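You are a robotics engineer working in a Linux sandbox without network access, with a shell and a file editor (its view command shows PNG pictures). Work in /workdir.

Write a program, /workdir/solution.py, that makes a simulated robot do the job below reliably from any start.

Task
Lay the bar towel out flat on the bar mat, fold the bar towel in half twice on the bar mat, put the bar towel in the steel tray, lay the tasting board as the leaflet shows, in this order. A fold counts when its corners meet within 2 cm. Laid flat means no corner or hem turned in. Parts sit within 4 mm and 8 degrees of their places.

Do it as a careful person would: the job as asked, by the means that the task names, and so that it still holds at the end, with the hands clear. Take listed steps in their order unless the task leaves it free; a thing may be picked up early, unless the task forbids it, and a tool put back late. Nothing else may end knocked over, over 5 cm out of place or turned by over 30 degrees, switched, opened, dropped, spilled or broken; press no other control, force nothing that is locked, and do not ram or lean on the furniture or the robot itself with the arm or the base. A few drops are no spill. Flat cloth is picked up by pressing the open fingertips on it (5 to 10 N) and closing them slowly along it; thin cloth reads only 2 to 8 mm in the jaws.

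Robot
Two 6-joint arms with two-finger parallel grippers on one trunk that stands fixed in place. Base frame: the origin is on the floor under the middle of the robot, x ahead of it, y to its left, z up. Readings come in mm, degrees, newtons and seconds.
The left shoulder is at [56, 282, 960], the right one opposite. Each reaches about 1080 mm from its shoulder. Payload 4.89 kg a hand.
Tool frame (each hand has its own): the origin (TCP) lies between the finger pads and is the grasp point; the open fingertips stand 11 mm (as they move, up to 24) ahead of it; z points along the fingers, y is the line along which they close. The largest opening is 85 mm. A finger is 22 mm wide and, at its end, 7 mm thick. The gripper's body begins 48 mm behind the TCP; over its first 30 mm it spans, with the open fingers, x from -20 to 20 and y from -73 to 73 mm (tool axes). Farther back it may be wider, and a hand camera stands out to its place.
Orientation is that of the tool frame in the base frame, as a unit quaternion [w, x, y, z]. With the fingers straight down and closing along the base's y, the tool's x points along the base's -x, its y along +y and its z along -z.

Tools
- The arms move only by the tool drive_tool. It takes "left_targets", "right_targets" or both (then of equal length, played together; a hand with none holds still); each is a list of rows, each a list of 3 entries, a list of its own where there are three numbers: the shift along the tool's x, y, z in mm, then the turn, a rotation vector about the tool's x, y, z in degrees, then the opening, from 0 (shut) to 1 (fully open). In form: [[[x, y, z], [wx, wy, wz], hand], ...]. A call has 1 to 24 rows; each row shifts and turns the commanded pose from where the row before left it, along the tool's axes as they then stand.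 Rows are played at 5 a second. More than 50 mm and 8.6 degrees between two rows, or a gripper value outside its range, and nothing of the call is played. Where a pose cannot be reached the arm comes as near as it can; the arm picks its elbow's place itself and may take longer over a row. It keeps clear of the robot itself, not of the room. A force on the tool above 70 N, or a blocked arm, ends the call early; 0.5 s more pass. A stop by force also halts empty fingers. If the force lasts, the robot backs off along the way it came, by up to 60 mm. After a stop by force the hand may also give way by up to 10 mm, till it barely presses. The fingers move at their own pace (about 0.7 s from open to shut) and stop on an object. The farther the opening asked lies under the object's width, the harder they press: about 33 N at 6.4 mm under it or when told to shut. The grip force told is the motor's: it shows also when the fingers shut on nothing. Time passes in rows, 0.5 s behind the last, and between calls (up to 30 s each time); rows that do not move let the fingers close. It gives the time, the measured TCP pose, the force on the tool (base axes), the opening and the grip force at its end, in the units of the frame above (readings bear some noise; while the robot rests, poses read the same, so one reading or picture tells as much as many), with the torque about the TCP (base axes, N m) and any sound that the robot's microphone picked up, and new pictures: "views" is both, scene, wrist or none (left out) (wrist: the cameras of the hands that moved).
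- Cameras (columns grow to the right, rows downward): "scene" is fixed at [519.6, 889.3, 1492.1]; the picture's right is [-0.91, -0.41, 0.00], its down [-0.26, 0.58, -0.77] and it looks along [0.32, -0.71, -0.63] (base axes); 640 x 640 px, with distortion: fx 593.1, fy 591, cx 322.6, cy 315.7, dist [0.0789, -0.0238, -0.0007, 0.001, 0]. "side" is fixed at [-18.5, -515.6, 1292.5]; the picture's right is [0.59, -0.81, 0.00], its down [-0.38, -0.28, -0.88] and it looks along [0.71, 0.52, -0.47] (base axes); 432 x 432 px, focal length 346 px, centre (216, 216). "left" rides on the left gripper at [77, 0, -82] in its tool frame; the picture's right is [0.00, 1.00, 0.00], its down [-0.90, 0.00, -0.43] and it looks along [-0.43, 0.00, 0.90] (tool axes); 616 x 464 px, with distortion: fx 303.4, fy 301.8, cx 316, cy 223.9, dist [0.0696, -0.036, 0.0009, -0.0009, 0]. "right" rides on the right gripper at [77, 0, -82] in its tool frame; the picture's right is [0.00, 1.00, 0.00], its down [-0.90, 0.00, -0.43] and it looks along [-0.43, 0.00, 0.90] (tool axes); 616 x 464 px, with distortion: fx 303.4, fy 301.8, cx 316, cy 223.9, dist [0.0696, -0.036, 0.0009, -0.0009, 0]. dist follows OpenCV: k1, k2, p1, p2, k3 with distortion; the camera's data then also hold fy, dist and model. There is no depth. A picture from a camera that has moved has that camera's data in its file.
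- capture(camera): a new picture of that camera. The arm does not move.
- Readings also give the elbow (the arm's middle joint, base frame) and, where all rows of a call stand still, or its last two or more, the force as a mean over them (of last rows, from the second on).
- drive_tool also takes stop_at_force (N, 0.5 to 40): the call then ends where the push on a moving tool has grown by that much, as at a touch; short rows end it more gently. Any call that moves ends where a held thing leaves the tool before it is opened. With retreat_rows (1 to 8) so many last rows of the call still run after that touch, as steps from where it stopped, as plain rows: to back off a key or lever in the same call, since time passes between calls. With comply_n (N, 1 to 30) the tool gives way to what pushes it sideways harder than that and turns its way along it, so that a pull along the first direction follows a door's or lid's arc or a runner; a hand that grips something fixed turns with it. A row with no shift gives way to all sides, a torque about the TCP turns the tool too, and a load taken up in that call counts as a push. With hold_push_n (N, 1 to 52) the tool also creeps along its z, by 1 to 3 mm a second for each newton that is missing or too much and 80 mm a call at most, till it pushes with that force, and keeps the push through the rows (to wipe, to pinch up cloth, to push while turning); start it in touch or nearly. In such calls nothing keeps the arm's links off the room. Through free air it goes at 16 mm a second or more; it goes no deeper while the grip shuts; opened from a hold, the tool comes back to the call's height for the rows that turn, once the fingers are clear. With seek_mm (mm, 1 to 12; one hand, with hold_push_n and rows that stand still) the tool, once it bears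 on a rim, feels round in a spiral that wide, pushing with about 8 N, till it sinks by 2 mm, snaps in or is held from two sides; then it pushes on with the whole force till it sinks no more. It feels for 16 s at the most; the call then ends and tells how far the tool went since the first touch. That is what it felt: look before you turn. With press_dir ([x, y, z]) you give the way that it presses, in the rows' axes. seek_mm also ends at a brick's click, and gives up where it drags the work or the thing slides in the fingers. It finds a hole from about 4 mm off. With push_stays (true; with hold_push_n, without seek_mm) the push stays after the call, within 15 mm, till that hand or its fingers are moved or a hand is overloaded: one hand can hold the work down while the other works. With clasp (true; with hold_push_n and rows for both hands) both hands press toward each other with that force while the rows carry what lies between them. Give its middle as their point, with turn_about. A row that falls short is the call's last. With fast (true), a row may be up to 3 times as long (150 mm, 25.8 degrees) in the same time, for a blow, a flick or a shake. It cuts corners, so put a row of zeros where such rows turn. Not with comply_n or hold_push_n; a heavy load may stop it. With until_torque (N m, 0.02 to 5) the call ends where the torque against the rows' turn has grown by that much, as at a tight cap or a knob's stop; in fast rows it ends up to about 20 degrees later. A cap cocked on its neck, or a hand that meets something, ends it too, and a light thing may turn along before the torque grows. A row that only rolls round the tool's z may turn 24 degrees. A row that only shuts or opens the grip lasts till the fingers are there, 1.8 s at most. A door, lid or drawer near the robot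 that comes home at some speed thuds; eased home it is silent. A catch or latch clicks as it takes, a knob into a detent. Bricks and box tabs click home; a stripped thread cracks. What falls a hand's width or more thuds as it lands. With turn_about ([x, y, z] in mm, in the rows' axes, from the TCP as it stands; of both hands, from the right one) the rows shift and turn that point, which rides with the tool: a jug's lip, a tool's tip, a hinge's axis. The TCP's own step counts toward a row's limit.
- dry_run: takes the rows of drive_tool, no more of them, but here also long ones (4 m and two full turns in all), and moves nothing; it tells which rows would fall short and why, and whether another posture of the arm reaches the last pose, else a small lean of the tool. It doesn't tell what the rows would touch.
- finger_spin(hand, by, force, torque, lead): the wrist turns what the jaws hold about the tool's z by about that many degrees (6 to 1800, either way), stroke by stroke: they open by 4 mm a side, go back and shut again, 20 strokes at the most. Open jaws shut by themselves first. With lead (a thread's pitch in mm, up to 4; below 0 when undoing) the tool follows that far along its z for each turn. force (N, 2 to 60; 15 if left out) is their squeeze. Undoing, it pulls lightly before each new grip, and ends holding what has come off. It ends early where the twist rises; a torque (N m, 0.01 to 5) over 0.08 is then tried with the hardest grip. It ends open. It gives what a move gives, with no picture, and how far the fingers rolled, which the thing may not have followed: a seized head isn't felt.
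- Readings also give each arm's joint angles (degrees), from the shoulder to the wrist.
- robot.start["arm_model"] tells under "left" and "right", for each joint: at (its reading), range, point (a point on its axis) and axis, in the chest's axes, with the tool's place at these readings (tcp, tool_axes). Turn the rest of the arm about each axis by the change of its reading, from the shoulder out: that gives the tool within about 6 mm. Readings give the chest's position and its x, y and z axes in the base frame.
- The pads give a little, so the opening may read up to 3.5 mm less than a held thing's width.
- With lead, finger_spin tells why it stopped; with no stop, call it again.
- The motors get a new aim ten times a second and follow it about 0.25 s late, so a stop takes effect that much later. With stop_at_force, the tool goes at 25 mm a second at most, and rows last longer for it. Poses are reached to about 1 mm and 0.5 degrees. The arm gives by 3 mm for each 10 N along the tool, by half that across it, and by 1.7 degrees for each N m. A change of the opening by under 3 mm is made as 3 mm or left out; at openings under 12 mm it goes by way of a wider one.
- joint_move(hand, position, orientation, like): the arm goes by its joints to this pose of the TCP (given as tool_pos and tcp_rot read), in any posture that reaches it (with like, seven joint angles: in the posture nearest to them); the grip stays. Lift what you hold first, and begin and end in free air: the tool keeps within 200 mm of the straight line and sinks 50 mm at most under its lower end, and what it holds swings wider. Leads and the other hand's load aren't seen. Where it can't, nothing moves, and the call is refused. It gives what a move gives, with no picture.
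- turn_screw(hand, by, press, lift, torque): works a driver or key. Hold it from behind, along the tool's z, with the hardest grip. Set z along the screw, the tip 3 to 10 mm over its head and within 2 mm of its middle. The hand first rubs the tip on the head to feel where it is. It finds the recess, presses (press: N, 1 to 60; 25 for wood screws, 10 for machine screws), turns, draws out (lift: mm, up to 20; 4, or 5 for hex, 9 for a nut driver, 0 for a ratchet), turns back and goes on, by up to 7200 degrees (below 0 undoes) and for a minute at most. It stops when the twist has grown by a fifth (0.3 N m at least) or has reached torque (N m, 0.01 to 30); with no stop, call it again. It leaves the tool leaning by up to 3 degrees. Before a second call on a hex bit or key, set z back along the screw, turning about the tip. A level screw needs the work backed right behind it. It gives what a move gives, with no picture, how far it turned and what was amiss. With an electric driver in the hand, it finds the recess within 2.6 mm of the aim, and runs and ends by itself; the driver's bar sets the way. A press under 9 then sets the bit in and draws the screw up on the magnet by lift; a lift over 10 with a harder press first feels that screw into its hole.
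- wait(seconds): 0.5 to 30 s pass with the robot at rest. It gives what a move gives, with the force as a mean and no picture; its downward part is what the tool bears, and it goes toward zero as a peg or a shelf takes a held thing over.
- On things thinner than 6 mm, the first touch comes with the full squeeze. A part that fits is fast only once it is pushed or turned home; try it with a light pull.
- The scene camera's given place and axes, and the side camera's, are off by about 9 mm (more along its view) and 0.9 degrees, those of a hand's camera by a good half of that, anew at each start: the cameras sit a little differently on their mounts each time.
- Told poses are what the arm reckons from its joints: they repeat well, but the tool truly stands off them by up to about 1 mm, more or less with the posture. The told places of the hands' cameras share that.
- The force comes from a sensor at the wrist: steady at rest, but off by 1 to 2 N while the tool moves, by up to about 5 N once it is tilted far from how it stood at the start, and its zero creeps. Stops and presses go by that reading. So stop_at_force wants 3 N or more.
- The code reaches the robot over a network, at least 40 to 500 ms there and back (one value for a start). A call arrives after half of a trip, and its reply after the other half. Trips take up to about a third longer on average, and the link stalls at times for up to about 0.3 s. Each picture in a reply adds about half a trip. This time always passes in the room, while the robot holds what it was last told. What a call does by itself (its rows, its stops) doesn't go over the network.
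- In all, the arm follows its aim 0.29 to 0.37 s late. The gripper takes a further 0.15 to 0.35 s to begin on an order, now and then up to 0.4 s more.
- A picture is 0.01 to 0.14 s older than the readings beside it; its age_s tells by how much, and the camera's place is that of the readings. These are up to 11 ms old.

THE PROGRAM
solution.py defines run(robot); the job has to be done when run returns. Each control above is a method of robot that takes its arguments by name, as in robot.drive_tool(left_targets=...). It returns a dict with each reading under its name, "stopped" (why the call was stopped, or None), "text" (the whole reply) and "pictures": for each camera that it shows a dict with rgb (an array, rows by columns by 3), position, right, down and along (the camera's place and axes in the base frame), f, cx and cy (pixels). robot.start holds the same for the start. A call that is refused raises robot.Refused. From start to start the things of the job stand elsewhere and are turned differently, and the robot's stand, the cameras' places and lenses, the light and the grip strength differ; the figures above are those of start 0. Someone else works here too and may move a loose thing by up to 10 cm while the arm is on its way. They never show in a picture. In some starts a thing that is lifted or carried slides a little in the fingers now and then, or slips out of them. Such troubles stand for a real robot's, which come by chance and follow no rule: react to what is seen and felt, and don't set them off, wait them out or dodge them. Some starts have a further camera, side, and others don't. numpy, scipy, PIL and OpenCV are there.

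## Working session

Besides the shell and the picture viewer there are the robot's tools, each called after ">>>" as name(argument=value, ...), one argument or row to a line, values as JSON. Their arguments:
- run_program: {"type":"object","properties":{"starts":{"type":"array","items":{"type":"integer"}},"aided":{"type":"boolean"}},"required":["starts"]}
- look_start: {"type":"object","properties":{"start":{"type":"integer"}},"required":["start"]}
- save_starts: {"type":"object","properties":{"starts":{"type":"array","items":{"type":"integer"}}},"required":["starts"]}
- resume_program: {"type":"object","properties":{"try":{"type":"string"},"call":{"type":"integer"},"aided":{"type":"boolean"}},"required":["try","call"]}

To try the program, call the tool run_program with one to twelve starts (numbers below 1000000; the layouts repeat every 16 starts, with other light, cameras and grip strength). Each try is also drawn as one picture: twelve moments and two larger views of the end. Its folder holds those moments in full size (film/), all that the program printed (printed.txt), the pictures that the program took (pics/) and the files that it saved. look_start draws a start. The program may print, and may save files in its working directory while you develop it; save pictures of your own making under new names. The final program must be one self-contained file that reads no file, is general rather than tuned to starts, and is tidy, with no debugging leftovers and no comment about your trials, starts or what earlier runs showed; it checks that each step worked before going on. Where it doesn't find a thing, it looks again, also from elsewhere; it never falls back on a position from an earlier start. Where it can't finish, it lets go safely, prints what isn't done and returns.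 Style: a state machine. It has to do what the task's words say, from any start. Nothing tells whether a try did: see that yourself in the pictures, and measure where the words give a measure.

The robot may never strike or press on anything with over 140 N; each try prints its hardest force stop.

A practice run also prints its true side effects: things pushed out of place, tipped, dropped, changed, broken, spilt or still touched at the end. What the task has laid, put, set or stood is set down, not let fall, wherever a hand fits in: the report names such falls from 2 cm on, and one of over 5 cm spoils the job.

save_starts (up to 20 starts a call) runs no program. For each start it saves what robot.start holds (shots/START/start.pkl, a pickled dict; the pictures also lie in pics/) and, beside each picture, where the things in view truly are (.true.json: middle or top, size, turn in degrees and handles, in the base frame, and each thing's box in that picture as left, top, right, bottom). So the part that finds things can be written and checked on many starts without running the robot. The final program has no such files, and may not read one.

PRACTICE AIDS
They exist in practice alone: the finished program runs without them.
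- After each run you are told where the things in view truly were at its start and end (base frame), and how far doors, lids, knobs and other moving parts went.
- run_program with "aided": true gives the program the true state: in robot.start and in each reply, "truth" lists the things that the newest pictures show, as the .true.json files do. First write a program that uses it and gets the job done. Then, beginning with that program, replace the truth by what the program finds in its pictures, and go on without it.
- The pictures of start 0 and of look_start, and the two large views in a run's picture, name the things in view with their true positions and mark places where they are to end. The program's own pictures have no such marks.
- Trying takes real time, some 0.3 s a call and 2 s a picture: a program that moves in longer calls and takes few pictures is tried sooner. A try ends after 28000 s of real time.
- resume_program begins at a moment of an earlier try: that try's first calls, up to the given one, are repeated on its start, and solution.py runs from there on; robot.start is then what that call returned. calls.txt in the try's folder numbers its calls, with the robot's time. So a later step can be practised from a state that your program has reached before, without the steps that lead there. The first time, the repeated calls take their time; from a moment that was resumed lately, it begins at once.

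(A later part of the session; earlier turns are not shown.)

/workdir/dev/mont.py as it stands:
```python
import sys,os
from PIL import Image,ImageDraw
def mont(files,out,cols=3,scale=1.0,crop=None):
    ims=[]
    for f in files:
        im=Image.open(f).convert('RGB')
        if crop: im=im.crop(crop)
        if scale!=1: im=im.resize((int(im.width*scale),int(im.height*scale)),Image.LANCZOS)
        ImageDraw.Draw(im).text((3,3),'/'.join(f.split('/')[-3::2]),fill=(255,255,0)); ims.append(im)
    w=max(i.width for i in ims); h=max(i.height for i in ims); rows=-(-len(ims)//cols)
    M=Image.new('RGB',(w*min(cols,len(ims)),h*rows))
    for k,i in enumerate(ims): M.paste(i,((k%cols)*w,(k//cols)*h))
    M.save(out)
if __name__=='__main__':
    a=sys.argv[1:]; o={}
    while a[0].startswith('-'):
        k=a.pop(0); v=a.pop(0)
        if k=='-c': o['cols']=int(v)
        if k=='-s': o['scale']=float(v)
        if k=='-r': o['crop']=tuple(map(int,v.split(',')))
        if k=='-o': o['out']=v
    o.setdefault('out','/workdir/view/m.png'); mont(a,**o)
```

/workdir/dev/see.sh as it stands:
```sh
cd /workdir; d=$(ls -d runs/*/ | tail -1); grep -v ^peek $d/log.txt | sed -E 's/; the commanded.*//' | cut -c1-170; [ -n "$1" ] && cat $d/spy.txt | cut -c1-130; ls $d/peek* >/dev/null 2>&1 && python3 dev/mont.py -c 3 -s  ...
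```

```bash
cd /workdir; bash dev/see.sh; grep -E "flat\?|^== " runs/066_start174/log.txt | cut -c1-120 | sed -n 10,70p | grep -B1 "flat"
```

```text
== 0  t285 #1 real7 (630 -204 745) (873 -183 754) (883 138 745) (626 133 750) open 1.0 top 754
285s #1 flat? 1.0 [ 3.  2.  0. 13.] [258. 338.] -9.5 o 85.3 85.3
285s #1 BRUSH 3 13 True o 85.3 85.3
== 1  t302 #6 real35 (634 -205 745) (889 -199 754) (884 134 745) (628 132 750) open 1.0 top 754
302s #6 flat? 1.0 [4. 1. 2. 0.] [256. 336.] -2.7 o 85.3 85.3
pressed (634 -205 745) (889 -201 744) (884 134 745) (628 132 750) open 1.0 top 751
free (634 -205 745) (887 -198 753) (884 134 745) (628 132 750) open 1.0 top 753
pressed (634 -205 745) (889 -200 744) (884 134 745) (628 132 750) open 1.0 top 751
free (634 -205 745) (887 -198 753) (884 134 745) (628 132 750) open 1.0 top 753
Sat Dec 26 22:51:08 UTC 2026
== 8  t287 #91 real658 (925 -183 745) (922 53 756) (635 91 745) (626 -159 745) open 0.89 top 771
287s #91 flat? 0.8 [14.  0. 15.  2.] [295. 254.] -12.1 0.1 o 85.3 85.3
== 9  t299 #95 real677 (938 -186 745) (924 53 755) (632 87 745) (624 -159 745) open 0.9 top 768
299s #95 flat? 0.7 [14.  1. 11.  0.] [307. 254.] -11.8 0.1 o 85.3 85.3
--
== 11  t358 #111 real841 (616 -154 745) (833 -161 755) (891 155 745) (636 163 747) open 0.91 top 765
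358s #111 flat? 0.6 [ 0.  7.  4. 16.] [240. 327.] -12.1 0.0 o 85.3 84.8
== 12  t394 #122 real955 (692 -204 746) (920 -192 754) (917 133 745) (693 129 752) open 0.88 top 771
394s #122 flat? 0.8 [1. 7. 1. 2.] [221. 334.] -4.5 0.0 o 85.3 85.3
== 13  t407 #126 real983 (630 -205 745) (875 -190 759) (887 133 745) (630 133 748) open 1.0 top 759
407s #126 flat? 1.0 [ 2.  2.  0. 11.] [257. 337.] -7.8 0.0 o 85.3 85.3
== 14  t437 #137 real1080 (691 -201 745) (904 -183 756) (918 134 745) (689 137 747) open 0.85 top 775
437s #137 flat? 0.9 [0. 2. 1. 5.] [221. 335.] -5.3 0.0 o 84.8 85.3
== 15  t449 #141 real1105 (636 -201 745) (876 -176 754) (884 142 745) (627 137 748) open 1.0 top 754
449s #141 flat? 1.0 [ 3.  1.  1. 14.] [258. 337.] -9.8 0.0 o 85.3 84.8
== 16  t486 #152 real1234 (661 102 745) (679 -139 754) (977 -153 745) (972 97 745) open 0.91 top 767
486s #152 flat? 0.9 [ 2.  0. 15.  1.] [305. 254.] -10.7 0.1 o 85.3 85.3
== 17  t498 #156 real1252 (627 103 745) (667 -134 752) (975 -137 745) (962 116 750) open 0.96 top 756
498s #156 flat? 0.8 [ 2.  1. 14.  1.] [321. 253.] -9.9 0.0 o 85.3 85.3
== 18  t527 #167 real1350 (844 145 745) (632 127 755) (622 -189 745) (846 -187 747) open 0.84 top 773
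527s #167 flat? 0.7 [1. 1. 1. 5.] [208. 331.] -6.7 0.1 o 84.8 85.3
--
== 20  t569 #182 real1482 (918 130 745) (704 116 754) (691 -204 745) (914 -194 745) open 0.83 top 777
569s #182 flat? 0.8 [ 5. 12.  4.  0.] [218. 328.] -9.1 0.0 o 85.3 85.3
== 21  t581 #186 real1512 (923 96 745) (698 113 752) (629 -205 745) (884 -222 746) open 0.93 top 761
581s #186 flat? 0.6 [ 1. 17.  2.  9.] [246. 329.] -16.0 0.0 o 85.3 85.3
== 22  t620 #197 real1653 (844 143 745) (625 122 753) (616 -192 745) (843 -191 752) open 0.84 top 776
620s #197 flat? 0.7 [1. 1. 1. 4.] [204. 333.] -4.7 0.0 o 85.3 85.3
== 23  t633 #201 real1684 (903 147 745) (662 127 753) (646 -191 745) (901 -191 746) open 1.0 top 753
633s #201 flat? 1.0 [ 2. 15.  3.  2.] [254. 336.] -10.8 0.0 o 85.3 84.8
== 24  t666 #212 real1805 (940 -160 745) (928 83 753) (634 103 746) (635 -149 745) open 0.91 top 767
666s #212 flat? 0.9 [13.  2. 12.  1.] [306. 254.] -12.3 0.1 o 84.8 85.3
== 25  t708 #224 real1917 (982 -144 745) (963 87 758) (665 100 745) (665 -154 745) open 0.91 top 771
708s #224 flat? 0.9 [5. 2. 3. 0.] [307. 255.] -3.4 0.0 o 85.3 85.3
== 26  t720 #228 real1936 (971 -142 745) (952 86 754) (631 102 745) (636 -157 745) open 0.98 top 761
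720s #228 flat? 0.8 [12.  0.  2.  7.] [331. 258.] -8.8 0.0 o 84.8 85.3
```

```bash
cd /workdir; ls; wc -l src/*.py; cat dev/batch.py; ls runs 2>/dev/null | tail -5
```

```text
dev
old
pics
runs
shots
solution.py
src
start0
view
  116 src/a_geometry.py
  199 src/b_camera.py
  166 src/c_arms.py
   98 src/d_towel_sight.py
   57 src/e_survey.py
  157 src/f_towel_work.py
  214 src/g_flatten.py
  203 src/h_fold.py
  185 src/i_things.py
  369 src/j_board.py
  104 src/k_job.py
    3 src/z_dev.py
 1871 total
import sys
sys.path.insert(0,'/workdir/dev')
from full import *
def run(robot): full(robot,cap=2000,board=True,drops=START%4==0)
067_start169
068_start169
069_start169
070_start169
071_start169
```

```bash
cd /workdir; cat src/a_geometry.py src/b_camera.py src/c_arms.py
```

```text
"""Lay a bar towel flat, fold it twice, put it in the tray, then lay the tasting board.

Everything is found with the two hand cameras. Lengths are mm, angles degrees, forces N.
"""
import itertools
import math
from collections import Counter
from dataclasses import dataclass, replace
from enum import Enum
from functools import cached_property

import cv2
import numpy as np
from scipy.ndimage import gaussian_filter1d, map_coordinates
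from scipy.optimize import least_squares
from scipy.spatial.transform import Rotation

HANDS = ("left", "right")
SIDE = {"left": 1, "right": -1}
OTHER = {"left": "right", "right": "left"}


class Trouble(Exception):
    """A step cannot be finished."""


# ---------------------------------------------------------------- geometry

def vec(*parts):
    return np.hstack(parts).astype(float)


def length(v):
    return float(np.linalg.norm(v))


def unit(v):
    return np.asarray(v, float) / max(length(v), 1e-9)


def heading(v):
    return math.degrees(math.atan2(v[1], v[0]))


def toward(angle):
    return vec(math.cos(math.radians(angle)), math.sin(math.radians(angle)))


def left_of(v):
    return vec(-v[1], v[0])


def wrap(angle, period=360):
    return (angle + period / 2) % period - period / 2


def turn(axis, angle):
    return Rotation.from_rotvec(unit(axis) * math.radians(angle)).as_matrix()


def hand_axes(yaw=0.0, lean=0.0, way=None):
    """Tool axes for fingers that point down, leaning toward the heading `way`.

    At yaw 0 they close along the base's y and the camera looks ahead; it also leans that way by default.
    """
    ahead = toward(yaw if way is None else way)
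    return turn((ahead[1], -ahead[0], 0), lean) @ turn((0, 0, 1), yaw) @ np.diag([-1.0, 1.0, -1.0])


@dataclass
class Box:
    """A level rectangle: its middle, the heading of its first side, both sides, its height."""
    middle: np.ndarray
    angle: float
    size: np.ndarray
    z: float = 0.0

    @property
    def axes(self):
        return np.array([toward(self.angle), toward(self.angle + 90)])

    def local(self, points):
        return (np.asarray(points)[..., :2] - self.middle) @ self.axes.T

    def world(self, points):
        return self.middle + np.asarray(points, float) @ self.axes

    def corners(self):
        return self.world(np.array([[1, 1], [-1, 1], [-1, -1], [1, -1]]) * self.size / 2)

    def outside(self, points):
        """How far the points lie outside; below zero inside."""
        return (np.abs(self.local(points)) - self.size / 2).max(-1)


def fit_box(points, tolerance=3.0):
    """The rectangle that most of an outline follows, with the share of the outline that does."""
    centre = np.median(points, axis=0)
    best = (-1, None)
    for angle in np.arange(-45, 45, 1.0):
        box = Box(centre, angle, np.zeros(2))
        local = box.local(points)
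        votes, limits = 0, []
        for axis, sign in itertools.product((0, 1), (1, -1)):
            counts = np.bincount(np.maximum(sign * local[:, axis], 0).astype(int), minlength=12)
            counts = gaussian_filter1d(np.r_[0, counts[1:]].astype(float), tolerance / 2, mode="constant")
            votes += counts.max()
            limits.append(sign * (counts.argmax() + 0.5))
        if votes > best[0]:
            high, low = vec(limits[0::2]), vec(limits[1::2])
            best = (votes, vec(box.world((high + low) / 2), angle, high - low))
    fit = least_squares(lambda q: Box(q[:2], q[2], q[3:]).outside(points), best[1],
                        loss="cauchy", f_scale=tolerance / 2)
    return Box(fit.x[:2], fit.x[2], fit.x[3:]), float(np.mean(np.abs(fit.fun) < tolerance))


# ---------------------------------------------------------------- pictures

FINGER_ROW = 0.585      # share of a hand picture's height below which the fingers may hide things


class View:
    """A hand camera's picture.

    `mount` is the shift and turn by which the camera sits off its told place; `balance` undoes its colour cast.
    """

    def __init__(self, picture, mount=None, balance=1.0):
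        mount = np.zeros(6) if mount is None else mount
        told = np.array([picture["right"], picture["down"], picture["along"]], float)
        self.picture, self.balance = picture, balance
        self.position = vec(picture["position"]) + mount[:3] @ told
        self.axes = Rotation.from_rotvec(np.radians(mount[3:])).as_matrix() @ told
        self.focal = vec(picture["f"], picture.get("fy", picture["f"]))
        self.centre = vec(picture["cx"], picture["cy"])
        self.dist = vec(picture.get("dist", np.zeros(5)))

    @cached_property
    def rgb(self):
        return (np.asarray(self.picture["rgb"]) * self.balance).astype(np.float32)

    def project(self, points):
        q = (np.asarray(points, float) - self.position) @ self.axes.T
        depth = np.maximum(q[..., 2], 1e-3)
        x, y = q[..., 0] / depth, q[..., 1] / depth
        r2 = np.minimum(x * x + y * y, 2.2)
        k1, k2, p1, p2, k3 = self.dist
        gain = 1 + r2 * (k1 + r2 * (k2 + r2 * k3))
        bent = np.stack([x * gain + 2 * p1 * x * y + p2 * (r2 + 2 * x * x),
                         y * gain + 2 * p2 * x * y + p1 * (r2 + 2 * y * y)], -1)
        return bent * self.focal + self.centre

    def rays(self, pixels):
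        plain = (np.asarray(pixels, float).reshape(-1, 1, 2) - self.centre) / self.focal
        plain = cv2.undistortPoints(plain, np.eye(3), self.dist).reshape(-1, 2)
        return np.c_[plain, np.ones(len(plain))] @ self.axes

    def on_level(self, pixels, z):
        """Where the pixels' rays meet the height z."""
        rays = self.rays(pixels)
        return self.position[:2] + rays[:, :2] * ((z - self.position[2]) / rays[:, 2:])

    def sees(self, pixels, margin=3):
        """Whether the pixels lie in the picture and clear of the open fingers."""
        rows, columns = self.rgb.shape[:2]
        u, v = pixels[..., 0], pixels[..., 1]
        between = (np.abs(u - self.centre[0]) < 0.11 * columns) & (v < 0.85 * rows)
        return (u > margin) & (u < columns - margin) & (v > margin) & ((v < FINGER_ROW * rows) | between)

    def sample(self, points, image=None):
        """The picture's values at points of the room (rows by columns by 3), and which of them it sees."""
        pixels = self.project(points).astype(np.float32)
        image = self.rgb if image is None else image
        return cv2.remap(image, pixels[..., 0], pixels[..., 1], cv2.INTER_LINEAR), self.sees(pixels)


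def at_height(points, z):
    points = np.asarray(points, float)
    return np.concatenate([points, np.broadcast_to(z, points.shape[:-1])[..., None]], -1)


class Plan:
    """What a view shows of a level, drawn to scale: columns along the base's x, rows along its y."""

    def __init__(self, view, middle, reach, z, step=1.0):
        self.origin, self.step = vec(middle) - reach, step
        x, y = (np.arange(0, 2 * r, step) for r in np.broadcast_to(reach, 2))
        self.points = self.origin + np.stack(np.meshgrid(x, y), -1)
        self.rgb, self.seen = view.sample(at_height(self.points, z))

    def at(self, image, points):
        """Values of an image of this plan at points of the level."""
        cells = ((np.asarray(points) - self.origin) / self.step).astype(np.float32)
        flat = cells.reshape(-1, 1, 2) if cells.ndim < 3 else cells
        values = cv2.remap(image.astype(np.float32), flat[..., 0], flat[..., 1], cv2.INTER_LINEAR)
        return values.reshape(cells.shape[:-1] + image.shape[2:])

    def outline(self, mask):
        """The outline of the mask's largest part, counter-clockwise, or None."""
        contours, _ = cv2.findContours(mask.astype(np.uint8), cv2.RETR_EXTERNAL, cv2.CHAIN_APPROX_NONE)
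        if not contours:
            return None
        contour = max(contours, key=cv2.contourArea)
        points = self.origin + contour[:, 0] * self.step
        return points if cv2.contourArea(contour, oriented=True) > 0 else points[::-1]


def blur(image, sigma):
    return cv2.GaussianBlur(image.astype(np.float32), (0, 0), sigma)


def disc(radius):
    return cv2.getStructuringElement(cv2.MORPH_ELLIPSE, (2 * int(radius) + 1,) * 2)


def opened(mask, radius):
    return cv2.morphologyEx(mask.astype(np.uint8), cv2.MORPH_OPEN, disc(radius)) > 0


def warmth(rgb):
    """Near zero on grey things and about 0.7 on the wood, in light or shade."""
    return np.log((rgb[..., 0] + 4.0) / (rgb[..., 2] + 4.0))


def greenness(rgb):
    """Near one on the towel; near zero or below on other things."""
    red, green, blue = np.moveaxis(np.log(rgb + 2.0), -1, 0)
    return np.minimum((green - red) / 0.5, np.minimum(green - blue, 0.8 - (green - blue)) / 0.33)


# ---------------------------------------------------------------- the mat, and the cameras' mounts

def find_mat(view, z):
    """The large, dark, plain grey rectangle that a view shows at about the height z."""
    plan = Plan(view, view.on_level([view.centre * (1, 0.65)], z)[0], 420, z, step=2.0)
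    rgb = blur(plan.rgb, 1.2)
    warm, light = warmth(rgb), np.log(rgb.sum(-1) + 10)
    busy = blur(np.abs(light - blur(light, 3)), 3) > 0.035
    plain = plan.seen & (warm < 0.33) & (greenness(rgb) < 0.4) & ~busy
    depth = cv2.distanceTransform(np.pad(plain, 1).astype(np.uint8), cv2.DIST_L2, 5)[1:-1, 1:-1]
    if depth.max() * plan.step < 50:
        return None
    core = depth > 0.7 * depth.max()
    seed = plan.points[np.unravel_index(depth.argmax(), depth.shape)]
    wood = warm > np.median(warm[core]) + 0.25
    spokes = np.array([toward(a) for a in np.arange(0, 360, 0.5)])
    points = seed + spokes[:, None] * np.arange(30, 420.0)[:, None]
    hits = plan.at(wood & plan.seen, points) > 0.5
    rim = points[np.arange(len(spokes)), hits.argmax(1)][hits.any(1)]
    if len(rim) < 200:
        return None
    mat, share = fit_box(rim, 4.0)
    mat.z = z
    return mat if share > 0.5 and mat.size.min() > 200 else None


def mat_edge_pixels(view, mat, reach):
    """Pixels at which the mat's top gives way to the wood, each with the side that it belongs to."""
    offsets = np.arange(-reach - 4, reach + 4.01, 0.25)
    pixels, sides = [], []
    for axis, sign in itertools.product((0, 1), (1, -1)):
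        if sign * mat.local(view.position)[axis] > mat.size[axis] / 2 + 40:
            continue
        along = np.arange(-mat.size[1 - axis] / 2 + 15, mat.size[1 - axis] / 2 - 15, 5.0)
        local = np.zeros((len(along), len(offsets), 2))
        local[..., axis] = sign * (mat.size[axis] / 2 + offsets)
        local[..., 1 - axis] = along[:, None]
        points = at_height(mat.world(local), mat.z)
        colours, seen = view.sample(points)
        profile = gaussian_filter1d(warmth(colours), 2, axis=1)
        inner, outer = profile[:, :10].mean(1), profile[:, -10:].mean(1)
        good = seen.all(1) & (outer - inner > 0.25) & (outer - inner < 1.1) & (inner < 0.35)
        share = np.clip((profile - inner[:, None]) / np.maximum(outer - inner, 0.1)[:, None], 0, 1)
        edge = np.clip((1 - np.clip(2 * share - 0.5, 0, 1)).sum(1), 0, len(offsets) - 1)
        found = points[:, 0] + (points[:, 1] - points[:, 0]) * (edge[:, None] - 0.5)
        pixels += list(view.project(found[good]))
        sides += [(axis, sign)] * int(good.sum())
    return np.array(pixels).reshape(-1, 2), np.array(sides, int).reshape(-1, 2)


def colour_balance(view, mat):
    """The gains that make the mat neutral grey in this camera."""
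    colours, seen = view.sample(at_height(mat.world(np.mgrid[-20:21, -20:21].T / 45 * mat.size), mat.z))
    grey = np.median(colours[seen & (greenness(colours) < 0.3)], 0)
    return grey.mean() / grey


def calibrate(pictures, mat, touched):
    """Fit the mat's place and both cameras' mounts so that all (hand, picture) pairs agree on its edges.

    The mat's height is fitted too, unless it has been `touched`.
    """
    def unpack(q):
        return {"left": q[:6], "right": q[6:12]}, Box(q[12:14], q[14], q[15:17], mat.z if touched else q[17])

    def misfit(q, edges):
        mounts, box = unpack(q)
        parts = [q[:12] / np.tile([5, 5, 8, 0.5, 0.5, 0.5], 2), (q[17:] - mat.z) / 100]
        for (hand, picture), (pixels, sides) in zip(pictures, edges):
            if len(pixels):
                view = View(picture, mounts[hand])
                points = view.on_level(pixels, box.z)
                off = sides[:, 1] * box.local(points)[np.arange(len(sides)), sides[:, 0]] - box.size[sides[:, 0]] / 2
                parts.append(off * 300 / np.linalg.norm(at_height(points, box.z) - view.position, axis=1))
        return np.concatenate(parts)

    q = vec(np.zeros(12), mat.middle, mat.angle, mat.size, mat.z)
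    for reach, scale in ((30, 5.0), (12, 2.0), (4, 1.0), (3, 0.7)):
        mounts, box = unpack(q)
        edges = [mat_edge_pixels(View(picture, mounts[hand]), box, reach) for hand, picture in pictures]
        fit = least_squares(misfit, q, args=(edges,), loss="soft_l1", f_scale=scale, x_scale="jac", max_nfev=25)
        q = fit.x
    return *unpack(q), float(np.median(np.abs(fit.fun[13:]))) if len(fit.fun) > 300 else math.inf


# ---------------------------------------------------------------- arms

TIP = 24.0              # the shut fingertips stand this far ahead of the TCP
WIDEST = 85.0
FINGER_WIDTH = 22.0
WRIST = 266.0           # the wrist lies this far behind the fingertips
UPPER_ARM, FOREARM, WRIST_OFFSET, WRIST_LINK = 425.0, 392.0, 134.0, 100.0
WRIST_BEND = 267.0      # the most that the wrist bends up from the forearm, with a margin
ROWS_A_CALL = 24


def tip_retreat(gap):
    """How far the fingertips draw back as the grip opens."""
    return 13 * (gap / WIDEST) ** 2


@dataclass
class To:
    """A waypoint for a hand's fingertips; what is left out stays as it is."""
    tip: np.ndarray = None
    axes: np.ndarray = None
    gap: float = None
    by: tuple = (0, 0, 0)
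    rows: int = 1
    step: float = 45.0


class Arms:
    def __init__(self, robot):
        self.robot = robot
        self.reply = robot.start
        self.gap = {hand: min(robot.start[hand + "_opening"], WIDEST) for hand in HANDS}
        self.mounts = {hand: np.zeros(6) for hand in HANDS}
        self.balance = {hand: 1.0 for hand in HANDS}
        chest, chest_axes = vec(robot.start["chest position"]), np.array(robot.start["chest axes"])
        self.shoulder = {}
        for hand in HANDS:
            joints = chest + np.array(robot.start["arm_model"][hand]["point"]) @ chest_axes
            self.shoulder[hand] = vec(joints[0, :2], joints[1, 2])

    def axes(self, hand):
        w, x, y, z = self.reply[hand + "_tcp_rot"]
        return Rotation.from_quat([x, y, z, w]).as_matrix()

    def tip(self, hand):
        return vec(self.reply[hand + "_tool_pos"]) + TIP * self.axes(hand)[:, 2]

    def opening(self, hand):
        return self.reply[hand + "_opening"]

    def force(self, hand):
        return vec(self.reply[hand + "_ft_force"])

    def holds(self, hand):
        return self.gap[hand] < self.opening(hand) - 0.6

    def wrist(self, hand, tip, axes):
        """The wrist's place, the axis of its bend, and the level line square to the arm that points inward."""
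        place = vec(tip) - WRIST * axes[:, 2]
        span = (place - self.shoulder[hand])[:2]
        skew = math.degrees(math.asin(min(WRIST_OFFSET / length(span), 1)))
        inward = vec(toward(heading(span) + SIDE[hand] * (skew - 90)), 0)
        return place, SIDE[hand] * unit(np.cross(inward, axes[:, 2])), inward

    def roll(self, hand, tip, axes):
        """How far the last joint is turned from the middle of its range."""
        bend = self.wrist(hand, tip, axes)[1] @ axes
        return -heading((-bend[0], bend[1]))

    def links(self, hand, tip, axes):
        """Balls (middles, radii) that cover the arm and its hand in this pose, or None if it is out of reach."""
        shoulder, up = self.shoulder[hand], vec(0, 0, 1)
        wrist, bend, inward = self.wrist(hand, tip, axes)
        knuckle = wrist - WRIST_LINK * bend
        end = knuckle - WRIST_OFFSET * inward
        distance = length(end - shoulder)
        if distance > UPPER_ARM + FOREARM - 8 or length((wrist - shoulder)[:2]) < 2 * WRIST_OFFSET:
            return None
        along = (distance ** 2 + UPPER_ARM ** 2 - FOREARM ** 2) / (2 * distance)
        line = (end - shoulder) / distance
        elbow = shoulder + along * line + math.sqrt(UPPER_ARM ** 2 - along ** 2) * unit(up - line * line[2])
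        outward = SIDE[hand] * np.cross(up, inward)
        forearm = heading(((end - elbow)[2], (end - elbow) @ outward)) % 360
        if forearm + heading((bend @ outward, bend[2])) > WRIST_BEND:
            return None
        palm = vec(tip) - 85 * axes[:, 2]
        parts = [(shoulder + WRIST_OFFSET * inward, elbow + WRIST_OFFSET * inward, 65), (elbow, end, 50),
                 (end, knuckle, 55), (knuckle, wrist, 55), (wrist - 25 * axes[:, 2], palm - 40 * axes[:, 2], 52),
                 (palm - 45 * axes[:, 1], palm + 45 * axes[:, 1], 28), (palm, vec(tip), 22),
                 (palm - 30 * axes[:, 2], palm - 30 * axes[:, 2] + 80 * axes[:, 0], 32)]
        return (np.vstack([np.linspace(a, b, 8) for a, b, _ in parts]), np.repeat([r for _, _, r in parts], 8))

    def reaches(self, hand, tip, axes):
        return self.links(hand, tip, axes) is not None

    def clearance(self, poses):
        """The room left between the two arms at {hand: (tip, axes)}; far below zero if one is out of reach."""
        left, right = (self.links(hand, *poses.get(hand, (self.tip(hand), self.axes(hand)))) for hand in HANDS)
        if left is None or right is None:
            return -1000.0
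        return float((np.linalg.norm(left[0][:, None] - right[0], axis=2) - left[1][:, None] - right[1]).min())

    def leaning(self, hand, tip, yaw=0.0, least=0.0):
        """Axes at this yaw that lean just enough to reach the tip, with both fingertips level; or None."""
        outward = toward(yaw) @ (vec(tip) - self.shoulder[hand])[:2]
        for lean in np.arange(least, 36, 3.0):
            axes = hand_axes(yaw, math.copysign(lean, outward))
            if self.reaches(hand, tip, axes):
                return axes
        return None

    def rows_for(self, paths):
        """The rows that take each hand through its waypoints, all hands in step, and the TCP's place after each."""
        state = {hand: (self.tip(hand), self.axes(hand), self.gap[hand]) for hand in paths}
        rows, places = {hand: [] for hand in paths}, {hand: [] for hand in paths}
        for waypoints in itertools.zip_longest(*paths.values(), fillvalue=To()):
            count, legs = 1, {}
            for hand, goal in zip(paths, waypoints):
                tip, axes, gap = state[hand]
                state[hand] = ((tip if goal.tip is None else vec(goal.tip)) + goal.by,
                               axes if goal.axes is None else goal.axes, gap if goal.gap is None else goal.gap)
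                shift = state[hand][0] - tip - TIP * (state[hand][1] - axes)[:, 2]
                spin = Rotation.from_matrix(axes.T @ state[hand][1]).as_rotvec(degrees=True)
                roll = self.roll(hand, *state[hand][:2]) - self.roll(hand, tip, axes)
                if abs(roll) > 120 and length(spin) > 120 and roll * (axes @ spin)[2] < 0:
                    spin *= 1 - 360 / length(spin)
                legs[hand] = (tip - TIP * axes[:, 2], axes, gap, shift, spin)
                count = max(count, goal.rows, math.ceil(length(shift) / goal.step), math.ceil(length(spin) / 8.4))
            for (hand, (place, axes, gap, shift, spin)), i in itertools.product(legs.items(), range(count)):
                now = axes @ Rotation.from_rotvec(spin * i / count, degrees=True).as_matrix()
                opening = (gap + (state[hand][2] - gap) * (i + 1) / count) / WIDEST
                rows[hand].append([(shift @ now / count).tolist(), (spin / count).tolist(),
                                   float(np.clip(opening, 0, 1))])
                places[hand].append(place + shift * (i + 1) / count)
        return rows, places

    def move(self, paths, look=False, **options):
        """Play {hand: waypoints}. True unless the move was stopped or fell short."""
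        rows, places = self.rows_for({hand: [way] if isinstance(way, To) else way for hand, way in paths.items()})
        total = len(next(iter(rows.values())))
        for first in range(0, total, ROWS_A_CALL):
            last = min(first + ROWS_A_CALL, total)
            part = {hand + "_targets": rows[hand][first:last] for hand in rows}
            self.reply = self.robot.drive_tool(views="wrist" if look and last == total else "none", **part, **options)
            for hand in rows:
                self.gap[hand] = rows[hand][last - 1][2] * WIDEST
            off = max(length(self.reply[hand + "_tool_pos"] - places[hand][last - 1]) for hand in rows)
            if self.reply["stopped"] or (off > 10 and "hold_push_n" not in options):
                return False
        return True

    def picture(self, hand):
        shown = self.reply.get("pictures") or {}
        return shown[hand] if hand in shown else self.robot.capture(camera=hand)["pictures"][hand]

    def view(self, hand):
        return View(self.picture(hand), self.mounts[hand], self.balance[hand])

    def look(self, poses):
        """Take empty hands to {hand: (tip, axes)}, open them and give their views."""
        for _ in range(3):
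            if self.move({hand: [To(tip, axes, WIDEST), To()] for hand, (tip, axes) in poses.items()}, look=True):
                break
        return [self.view(hand) for hand in poses]
```

```bash
cd /workdir; cat src/d_towel_sight.py src/e_survey.py src/f_towel_work.py
```

```text
# ---------------------------------------------------------------- seeing the towel

TOWEL_SIZE = vec(337, 256)


@dataclass
class Corner:
    """A point of the towel's outline at which it turns outward."""
    point: np.ndarray       # where the two sides meet
    tip: np.ndarray         # the nearest point of the cloth
    sides: tuple            # the directions of the two sides, away from it
    index: int              # its place on the outline
    clean: float            # from 0 to 1: how much it looks like a bare, square corner of one layer


class Towel:
    """The towel seen from above: the green that all views agree on."""

    def __init__(self, views, middle, reach, z):
        plans = [Plan(view, middle, reach, z) for view in views]
        self.plan = plans[0]
        greens = [plan.rgb[..., 1] - (plan.rgb[..., 0] + plan.rgb[..., 2]) / 2 for plan in plans]
        agreed, seen = np.ones(self.plan.seen.shape, bool), np.zeros(self.plan.seen.shape, bool)
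        for plan, green in zip(plans, greens):
            surely = opened(greenness(blur(plan.rgb, 1.5)) > 0.55, 4)
            level = blur(green * surely, 5) / np.maximum(blur(surely, 5), 1e-3)
            near = cv2.dilate(surely.astype(np.uint8), disc(8)) > 0
            agreed &= (near & (blur(green, 0.7) > 0.45 * level) & (greenness(blur(plan.rgb, 0.7)) > 0.1)) | surely | ~plan.seen
            seen |= plan.seen
        outline = self.plan.outline(opened(agreed & seen, 1))
        self.found = outline is not None and cv2.contourArea(outline.astype(np.float32)) > 3000
        if not self.found:
            return
        self.mask = cv2.fillPoly(np.zeros(seen.shape, np.uint8), [(outline - self.plan.origin).round().astype(int)], 1)
        self.area = float(self.mask.sum())
        self.middle = self.plan.points[self.mask > 0].mean(0)
        self.whole = not (cv2.dilate(np.pad(self.mask, 1), disc(2)) > 0)[~np.pad(seen, 1)].any()
        self.depth = cv2.distanceTransform(self.mask, cv2.DIST_L2, 5)
        slopes = [np.hypot(*np.gradient(blur(np.log(plan.rgb[..., 1] + 8), 2))) * plan.seen for plan in plans]
        self.creases = np.max(slopes, 0) * (self.depth > 6)
        self.outline = self.resampled(outline)
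        self.corners = self.find_corners()

    @staticmethod
    def resampled(outline):
        """The outline, smoothed, with a point every millimetre."""
        ring = gaussian_filter1d(outline, 1.2, axis=0, mode="wrap")
        ring = np.vstack([ring, ring[:1]])
        run = vec(0, np.cumsum(np.linalg.norm(np.diff(ring, axis=0), axis=1)))
        return np.column_stack([np.interp(np.arange(run[-1]), run, ring[:, axis]) for axis in (0, 1)])

    def find_corners(self):
        ring = self.outline
        before, after = ring - np.roll(ring, 24, 0), np.roll(ring, -24, 0) - ring
        bend = wrap(np.degrees(np.arctan2(after[:, 1], after[:, 0]) - np.arctan2(before[:, 1], before[:, 0])))
        bend = gaussian_filter1d(bend, 2, mode="wrap")
        peaks = (bend > 38) & (bend >= np.max([np.roll(bend, k) for k in range(-22, 23)], 0))
        return [self.corner_at(i) for i in np.flatnonzero(peaks)]

    def corner_at(self, index):
        lines, crooked = [], 0.0
        for way in (1, -1):
            side = self.outline.take(index + way * np.arange(16, 60), 0, mode="wrap")
            direction = np.linalg.svd(side - side.mean(0))[2][0]
            direction *= np.sign(direction @ (side[-1] - side[0]))
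            lines.append((side.mean(0), direction))
            crooked = max(crooked, float(np.std((side - side.mean(0)) @ left_of(direction))))
        (a, u), (b, v) = lines
        angle = (heading(v) - heading(u)) % 360
        tip = point = self.outline[index]
        if 45 < angle < 135:
            meeting = a + u * np.linalg.solve(np.column_stack([u, -v]), b - a)[0]
            if length(meeting - tip) < 25:
                point = meeting
                tip = self.outline[np.linalg.norm(self.outline - point, axis=1).argmin()]
        near = (np.linalg.norm(self.plan.points - tip, axis=2) < 55) & (self.depth > 6)
        creased = np.percentile(self.creases[near], 95) if near.any() else 1.0
        flaws = vec((angle - 90) / 18, crooked / 1.5, length(point - tip) / 9, creased / 0.022)
        return Corner(point, tip, (u, v), index, float(np.exp(-flaws @ flaws / 2)))

    def edge_end(self, corner, way):
        """Where the straight edge ends that leaves a corner counter-clockwise (way 1) or clockwise (-1)."""
        run = self.outline.take(corner.index + way * np.arange(10, TOWEL_SIZE[0] + 30, dtype=int), 0, mode="wrap")
        run = run - corner.point
        count = 30
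        while count < len(run) and np.abs(run[10:count] @ left_of(unit(run[count]))).max() < 4 + count / 40:
            count += 1
        end = corner.point + run[count - 1]
        other = min(self.corners, key=lambda other: length(other.tip - end))
        if other is not corner and length(other.tip - end) < 30:
            return other.point, other.clean
        return corner.point + run[max(count - 30, 0)], 0.0

    def inside(self, points):
        """How far within the outline the points lie."""
        return self.plan.at(self.depth, points)


# ---------------------------------------------------------------- the survey

def over_mat(mat, ahead, left, up):
    return vec(mat.world((ahead, left)), mat.z + up)


def survey(arms):
    """Find the mat, feel its height and set both hand cameras right by its edges."""
    height = arms.shoulder["left"][2]
    mat = None
    for ahead, aside, lean in ((700, 140, 0), (620, 140, 15), (650, 330, 5)):
        views = arms.look({hand: (vec(ahead, SIDE[hand] * aside, height + 140), hand_axes(0, lean)) for hand in HANDS})
        mat = mat_from_pair(views)
        if mat:
            break
    else:
        raise Trouble("the bar mat was not found")

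    pictures = [(hand, view.picture) for hand, view in zip(HANDS, views)]
    for ahead, aside, up, yaw, lean in ((-110, 150, 230, 0, 20), (-20, 150, 240, 70, 0), (-20, 150, 220, -70, 0)):
        views = arms.look({hand: (over_mat(mat, ahead, SIDE[hand] * aside, up), hand_axes(mat.angle + yaw, lean))
                           for hand in HANDS})
        pictures += [(hand, view.picture) for hand, view in zip(HANDS, views)]
    arms.mounts, mat, misfit = calibrate(pictures, mat, touched=False)
    if misfit > 1.0:
        raise Trouble("the pictures of the bar mat do not agree")
    arms.balance = {hand: colour_balance(View(picture, arms.mounts[hand]), mat) for hand, picture in pictures[:2]}

    spots = {hand: over_mat(mat, -90, SIDE[hand] * 110, 0) for hand in HANDS}
    arms.move({hand: [To(spots[hand] + (0, 0, 110), hand_axes(mat.angle), 0), To(spots[hand] + (0, 0, 14))]
               for hand in HANDS})
    for _ in range(4):
        arms.move({hand: To(rows=8) for hand in HANDS}, hold_push_n=5)
        if all(arms.force(hand)[2] > 3.5 for hand in HANDS):
            mat.z = min(arms.tip(hand)[2] for hand in HANDS)
            arms.mounts, mat, _ = calibrate(pictures, mat, touched=True)
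            break
    arms.move({hand: To(by=(0, 0, 120)) for hand in HANDS})
    return mat


def mat_from_pair(views):
    """The mat, with its height from the shift between two views; or None."""
    z = views[0].position[2] - 450
    mats = [find_mat(view, z) for view in views]
    if not all(mats):
        return None
    base = (views[0].position - views[1].position)[:2]
    scale = 1 / (1 - (mats[0].middle - mats[1].middle) @ base / (base @ base))
    middle = np.mean([view.position[:2] + (mat.middle - view.position[:2]) * scale
                      for view, mat in zip(views, mats)], 0)
    if np.abs(mats[0].size / mats[1].size - 1).max() > 0.12 or not 0.6 < scale < 1.5:
        return None
    return Box(middle, (mats[0].angle + mats[1].angle) / 2, (mats[0].size + mats[1].size) / 2 * scale,
               views[0].position[2] - 450 * scale)


# ---------------------------------------------------------------- cloth in two hands

PAR = dict(upe=14, lb=14, lu=28, arch=0.8, brush=12, b1=20, b2=65, over=-4, phi=22, inset=24, gap1=31, in1=40, pleat=14, inf=40, upf=5, adv=0, ret=5, oh=24, upl=6, tiltf=72, ins=44, ts=(6, 9), fs=6,
           splay=(15, 7), ahead=65, less=2, rgap=36, rb=45, ru=35, tilt5=45, sspan=32, push=24, fwd=32, lift=58, deep=56, up1=16, up2=20, slide=30, slide1=16, lifter='right', stilt=58, sadv=14, sup=22, down=5, fwd2=4, lift2=34)
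ROOM = 12.0             # the least room between the two arms


@dataclass
class Stance:
    """Both hands side by side, closing along the heading `angle`.

    `up` is the fingertips' height over the mat. The hands lean apart by `splay` and point ahead by `tilt`.
    Their cameras are on the outer sides, unless they are turned inward by a `flip` of 180.
    """
    middle: np.ndarray
    angle: float
    span: float
    up: float = 0.0
    splay: tuple = (4.0, 4.0)
    tilt: float = 0.0
    flip: tuple = (0, 0)

    def but(self, ahead=0.0, **changes):
        changed = replace(self, **changes)
        return replace(changed, middle=changed.middle + ahead * toward(changed.angle))

    def blend(self, other, share):
        return Stance(*(np.add(np.multiply(a, 1 - share), np.multiply(b, share))
                        for a, b in zip(vars(self).values(), vars(other).values())))


class Hands:
    """Both hands at work on cloth."""

    def __init__(self, arms, mat):
        self.arms, self.mat = arms, mat
        self.flip = (0, 0)

    def poses(self, stance):
        line = toward(stance.angle + 90)
        return {hand: (vec(stance.middle + SIDE[hand] * line * stance.span / 2, self.mat.z + stance.up),
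                       turn(vec(-line, 0), stance.tilt)
                       @ hand_axes(stance.angle + SIDE[hand] * (flip - 90), lean, stance.angle - SIDE[hand] * 90))
                for hand, lean, flip in zip(HANDS, stance.splay, stance.flip)}

    def fits(self, stance):
        poses = self.poses(stance)
        yaws = (stance.angle + SIDE[hand] * (flip - 90) for hand, flip in zip(HANDS, stance.flip))
        rolls = (yaw + wrap(self.arms.roll(hand, *poses[hand]) - yaw) for hand, yaw in zip(HANDS, yaws))
        return max(map(abs, rolls)) < 170 and self.arms.clearance(poses) > ROOM

    def eased(self, stance, rise=0):
        """The stance with the least further lean at which it fits, or None.

        With a `rise` it keeps its tilt and also fits that much higher.
        """
        changes = itertools.product((0, 6, 12, 18, 24, -10, -16, -22, -30), repeat=2)
        changes = itertools.product(changes, (0,) if rise else (0, 10, 20, 30, 40, 50, -10, -20))
        for splay, tilt in sorted(changes, key=lambda change: length(vec(change[0], 0.8 * change[1]))):
            tried = stance.but(splay=tuple(np.add(stance.splay, splay)), tilt=stance.tilt + tilt)
            if self.fits(tried) and (not rise or self.fits(tried.but(up=tried.up + rise))):
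                return tried
        return None

    def at(self, stance, **pace):
        return {hand: To(tip, axes, **pace) for hand, (tip, axes) in self.poses(stance).items()}

    def near(self, stance, **pace):
        return self.at(self.eased(stance) or stance, **pace)

    def both(self, *stations, hands=HANDS, **options):
        """Move both hands through stations, each one waypoint for both or one for each."""
        return self.arms.move({hand: [station if isinstance(station, To) else station[hand] for station in stations]
                               for hand in hands}, **options)

    def one(self, hand, *stations, **options):
        return self.both(*stations, hands=[hand], **options)

    def carry(self, *stations):
        """True if the hands arrive and both still hold cloth."""
        return self.both(*stations) and all(self.arms.holds(hand) for hand in HANDS)

    def rise(self, hands=HANDS):
        for _ in range(2):
            if self.arms.move({hand: [To(by=(0, 0, 20), rows=2), To(by=(0, 0, 80))] for hand in hands}):
                return

    def clamp(self, hands=HANDS, lift=2):
        """Ease off the mat and shut the grips by stages, so that they follow the cloth as it gives. True if all hold."""
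        arms = self.arms
        arms.move({hand: [To(by=(0, 0, lift)), To(gap=7), To(gap=3.5), To(gap=0), To(rows=2)] for hand in hands})
        for _ in range(3):
            weak = [hand for hand in hands if arms.reply[hand + "_grip_force"] < 18 or arms.opening(hand) > 7]
            note('grip', *[arms.reply[hand + "_grip_force"] for hand in hands])
            if not weak:
                break
            arms.move({hand: [To(by=(0, 0, lift), gap=3.5), To(rows=2), To(gap=0), To(rows=2)] for hand in weak})
        return all(arms.holds(hand) for hand in hands)

    def come_over(self, stance, gap):
        """Bring the hands over their places. If the arms will not go there, they go back; then False."""
        self.flip = stance.flip
        if self.both(self.at(stance.but(up=80), gap=gap), To()):
            return True
        self.arms.move({hand: To(*self.lookout(hand)) for hand in HANDS})
        return False

    def pinch(self, stance):
        """Press the open fingertips on the cloth and pinch up a pleat in each hand. True if both have one."""
        self.both(self.at(stance.but(up=6), step=25))
        self.both(To(rows=3), To(gap=14, rows=5), hold_push_n=6)
        return self.clamp()

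    def let_go(self, hands=HANDS):
        arms = self.arms
        arms.move({hand: [To(gap=22, by=(0, 0, 2), rows=2), To(rows=3), To(by=-35 * arms.axes(hand)[:, 2], rows=4),
                          To(by=(0, 0, 70))] for hand in hands})

    def put_down(self):
        """After a slip: lower whatever the hands still hold to the mat, and let go."""
        arms, mat = self.arms, self.mat
        holding = [hand for hand in HANDS if arms.holds(hand)]
        if len(holding) == 2:
            span = min(length(arms.tip("left") - arms.tip("right")), 300)
            self.both(self.near(Stance(mat.world((-50, 0)), mat.angle, span, 10, flip=self.flip), step=30))
        elif holding:
            hand, other = holding[0], OTHER[holding[0]]
            arms.move({other: [To(by=(0, 0, 60)), To(over_mat(mat, -160, SIDE[other] * 330, 330), hand_axes(mat.angle))]})
            up = max(arms.tip(hand)[2] - mat.z, 120)
            arms.move({hand: [To(over_mat(mat, -30, -SIDE[hand] * 40, up), hand_axes(mat.angle)),
                              To(over_mat(mat, -30, SIDE[hand] * 130, 10), step=30)]})
        self.let_go(holding or HANDS)

    def park(self, hand):
        self.arms.move({hand: To(over_mat(self.mat, -200, SIDE[hand] * 330, 330), hand_axes(self.mat.angle))})

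    def lookout(self, hand):
        return over_mat(self.mat, -80, SIDE[hand] * 140, 370), hand_axes(self.mat.angle)

    def see(self, up=1):
        """The towel on and around the mat, from both hands held high."""
        views = self.arms.look({hand: self.lookout(hand) for hand in HANDS})
        return Towel(views, self.mat.middle, (300, 520), self.mat.z + up)

    def views_of(self, hand, middle):
        """Views of a place from two sides with one hand, the other one out of the way."""
        arms, mat, views = self.arms, self.mat, []
        self.park(OTHER[hand])
        for aside in (60, -60):
            tip = vec(middle + (-130, aside), mat.z + 230)
            views += arms.look({hand: (tip, arms.leaning(hand, tip, least=12))})
        return views

    def see_closely(self, hand, middle, up=0):
        return Towel(self.views_of(hand, middle), middle, 260, self.mat.z + up)
```

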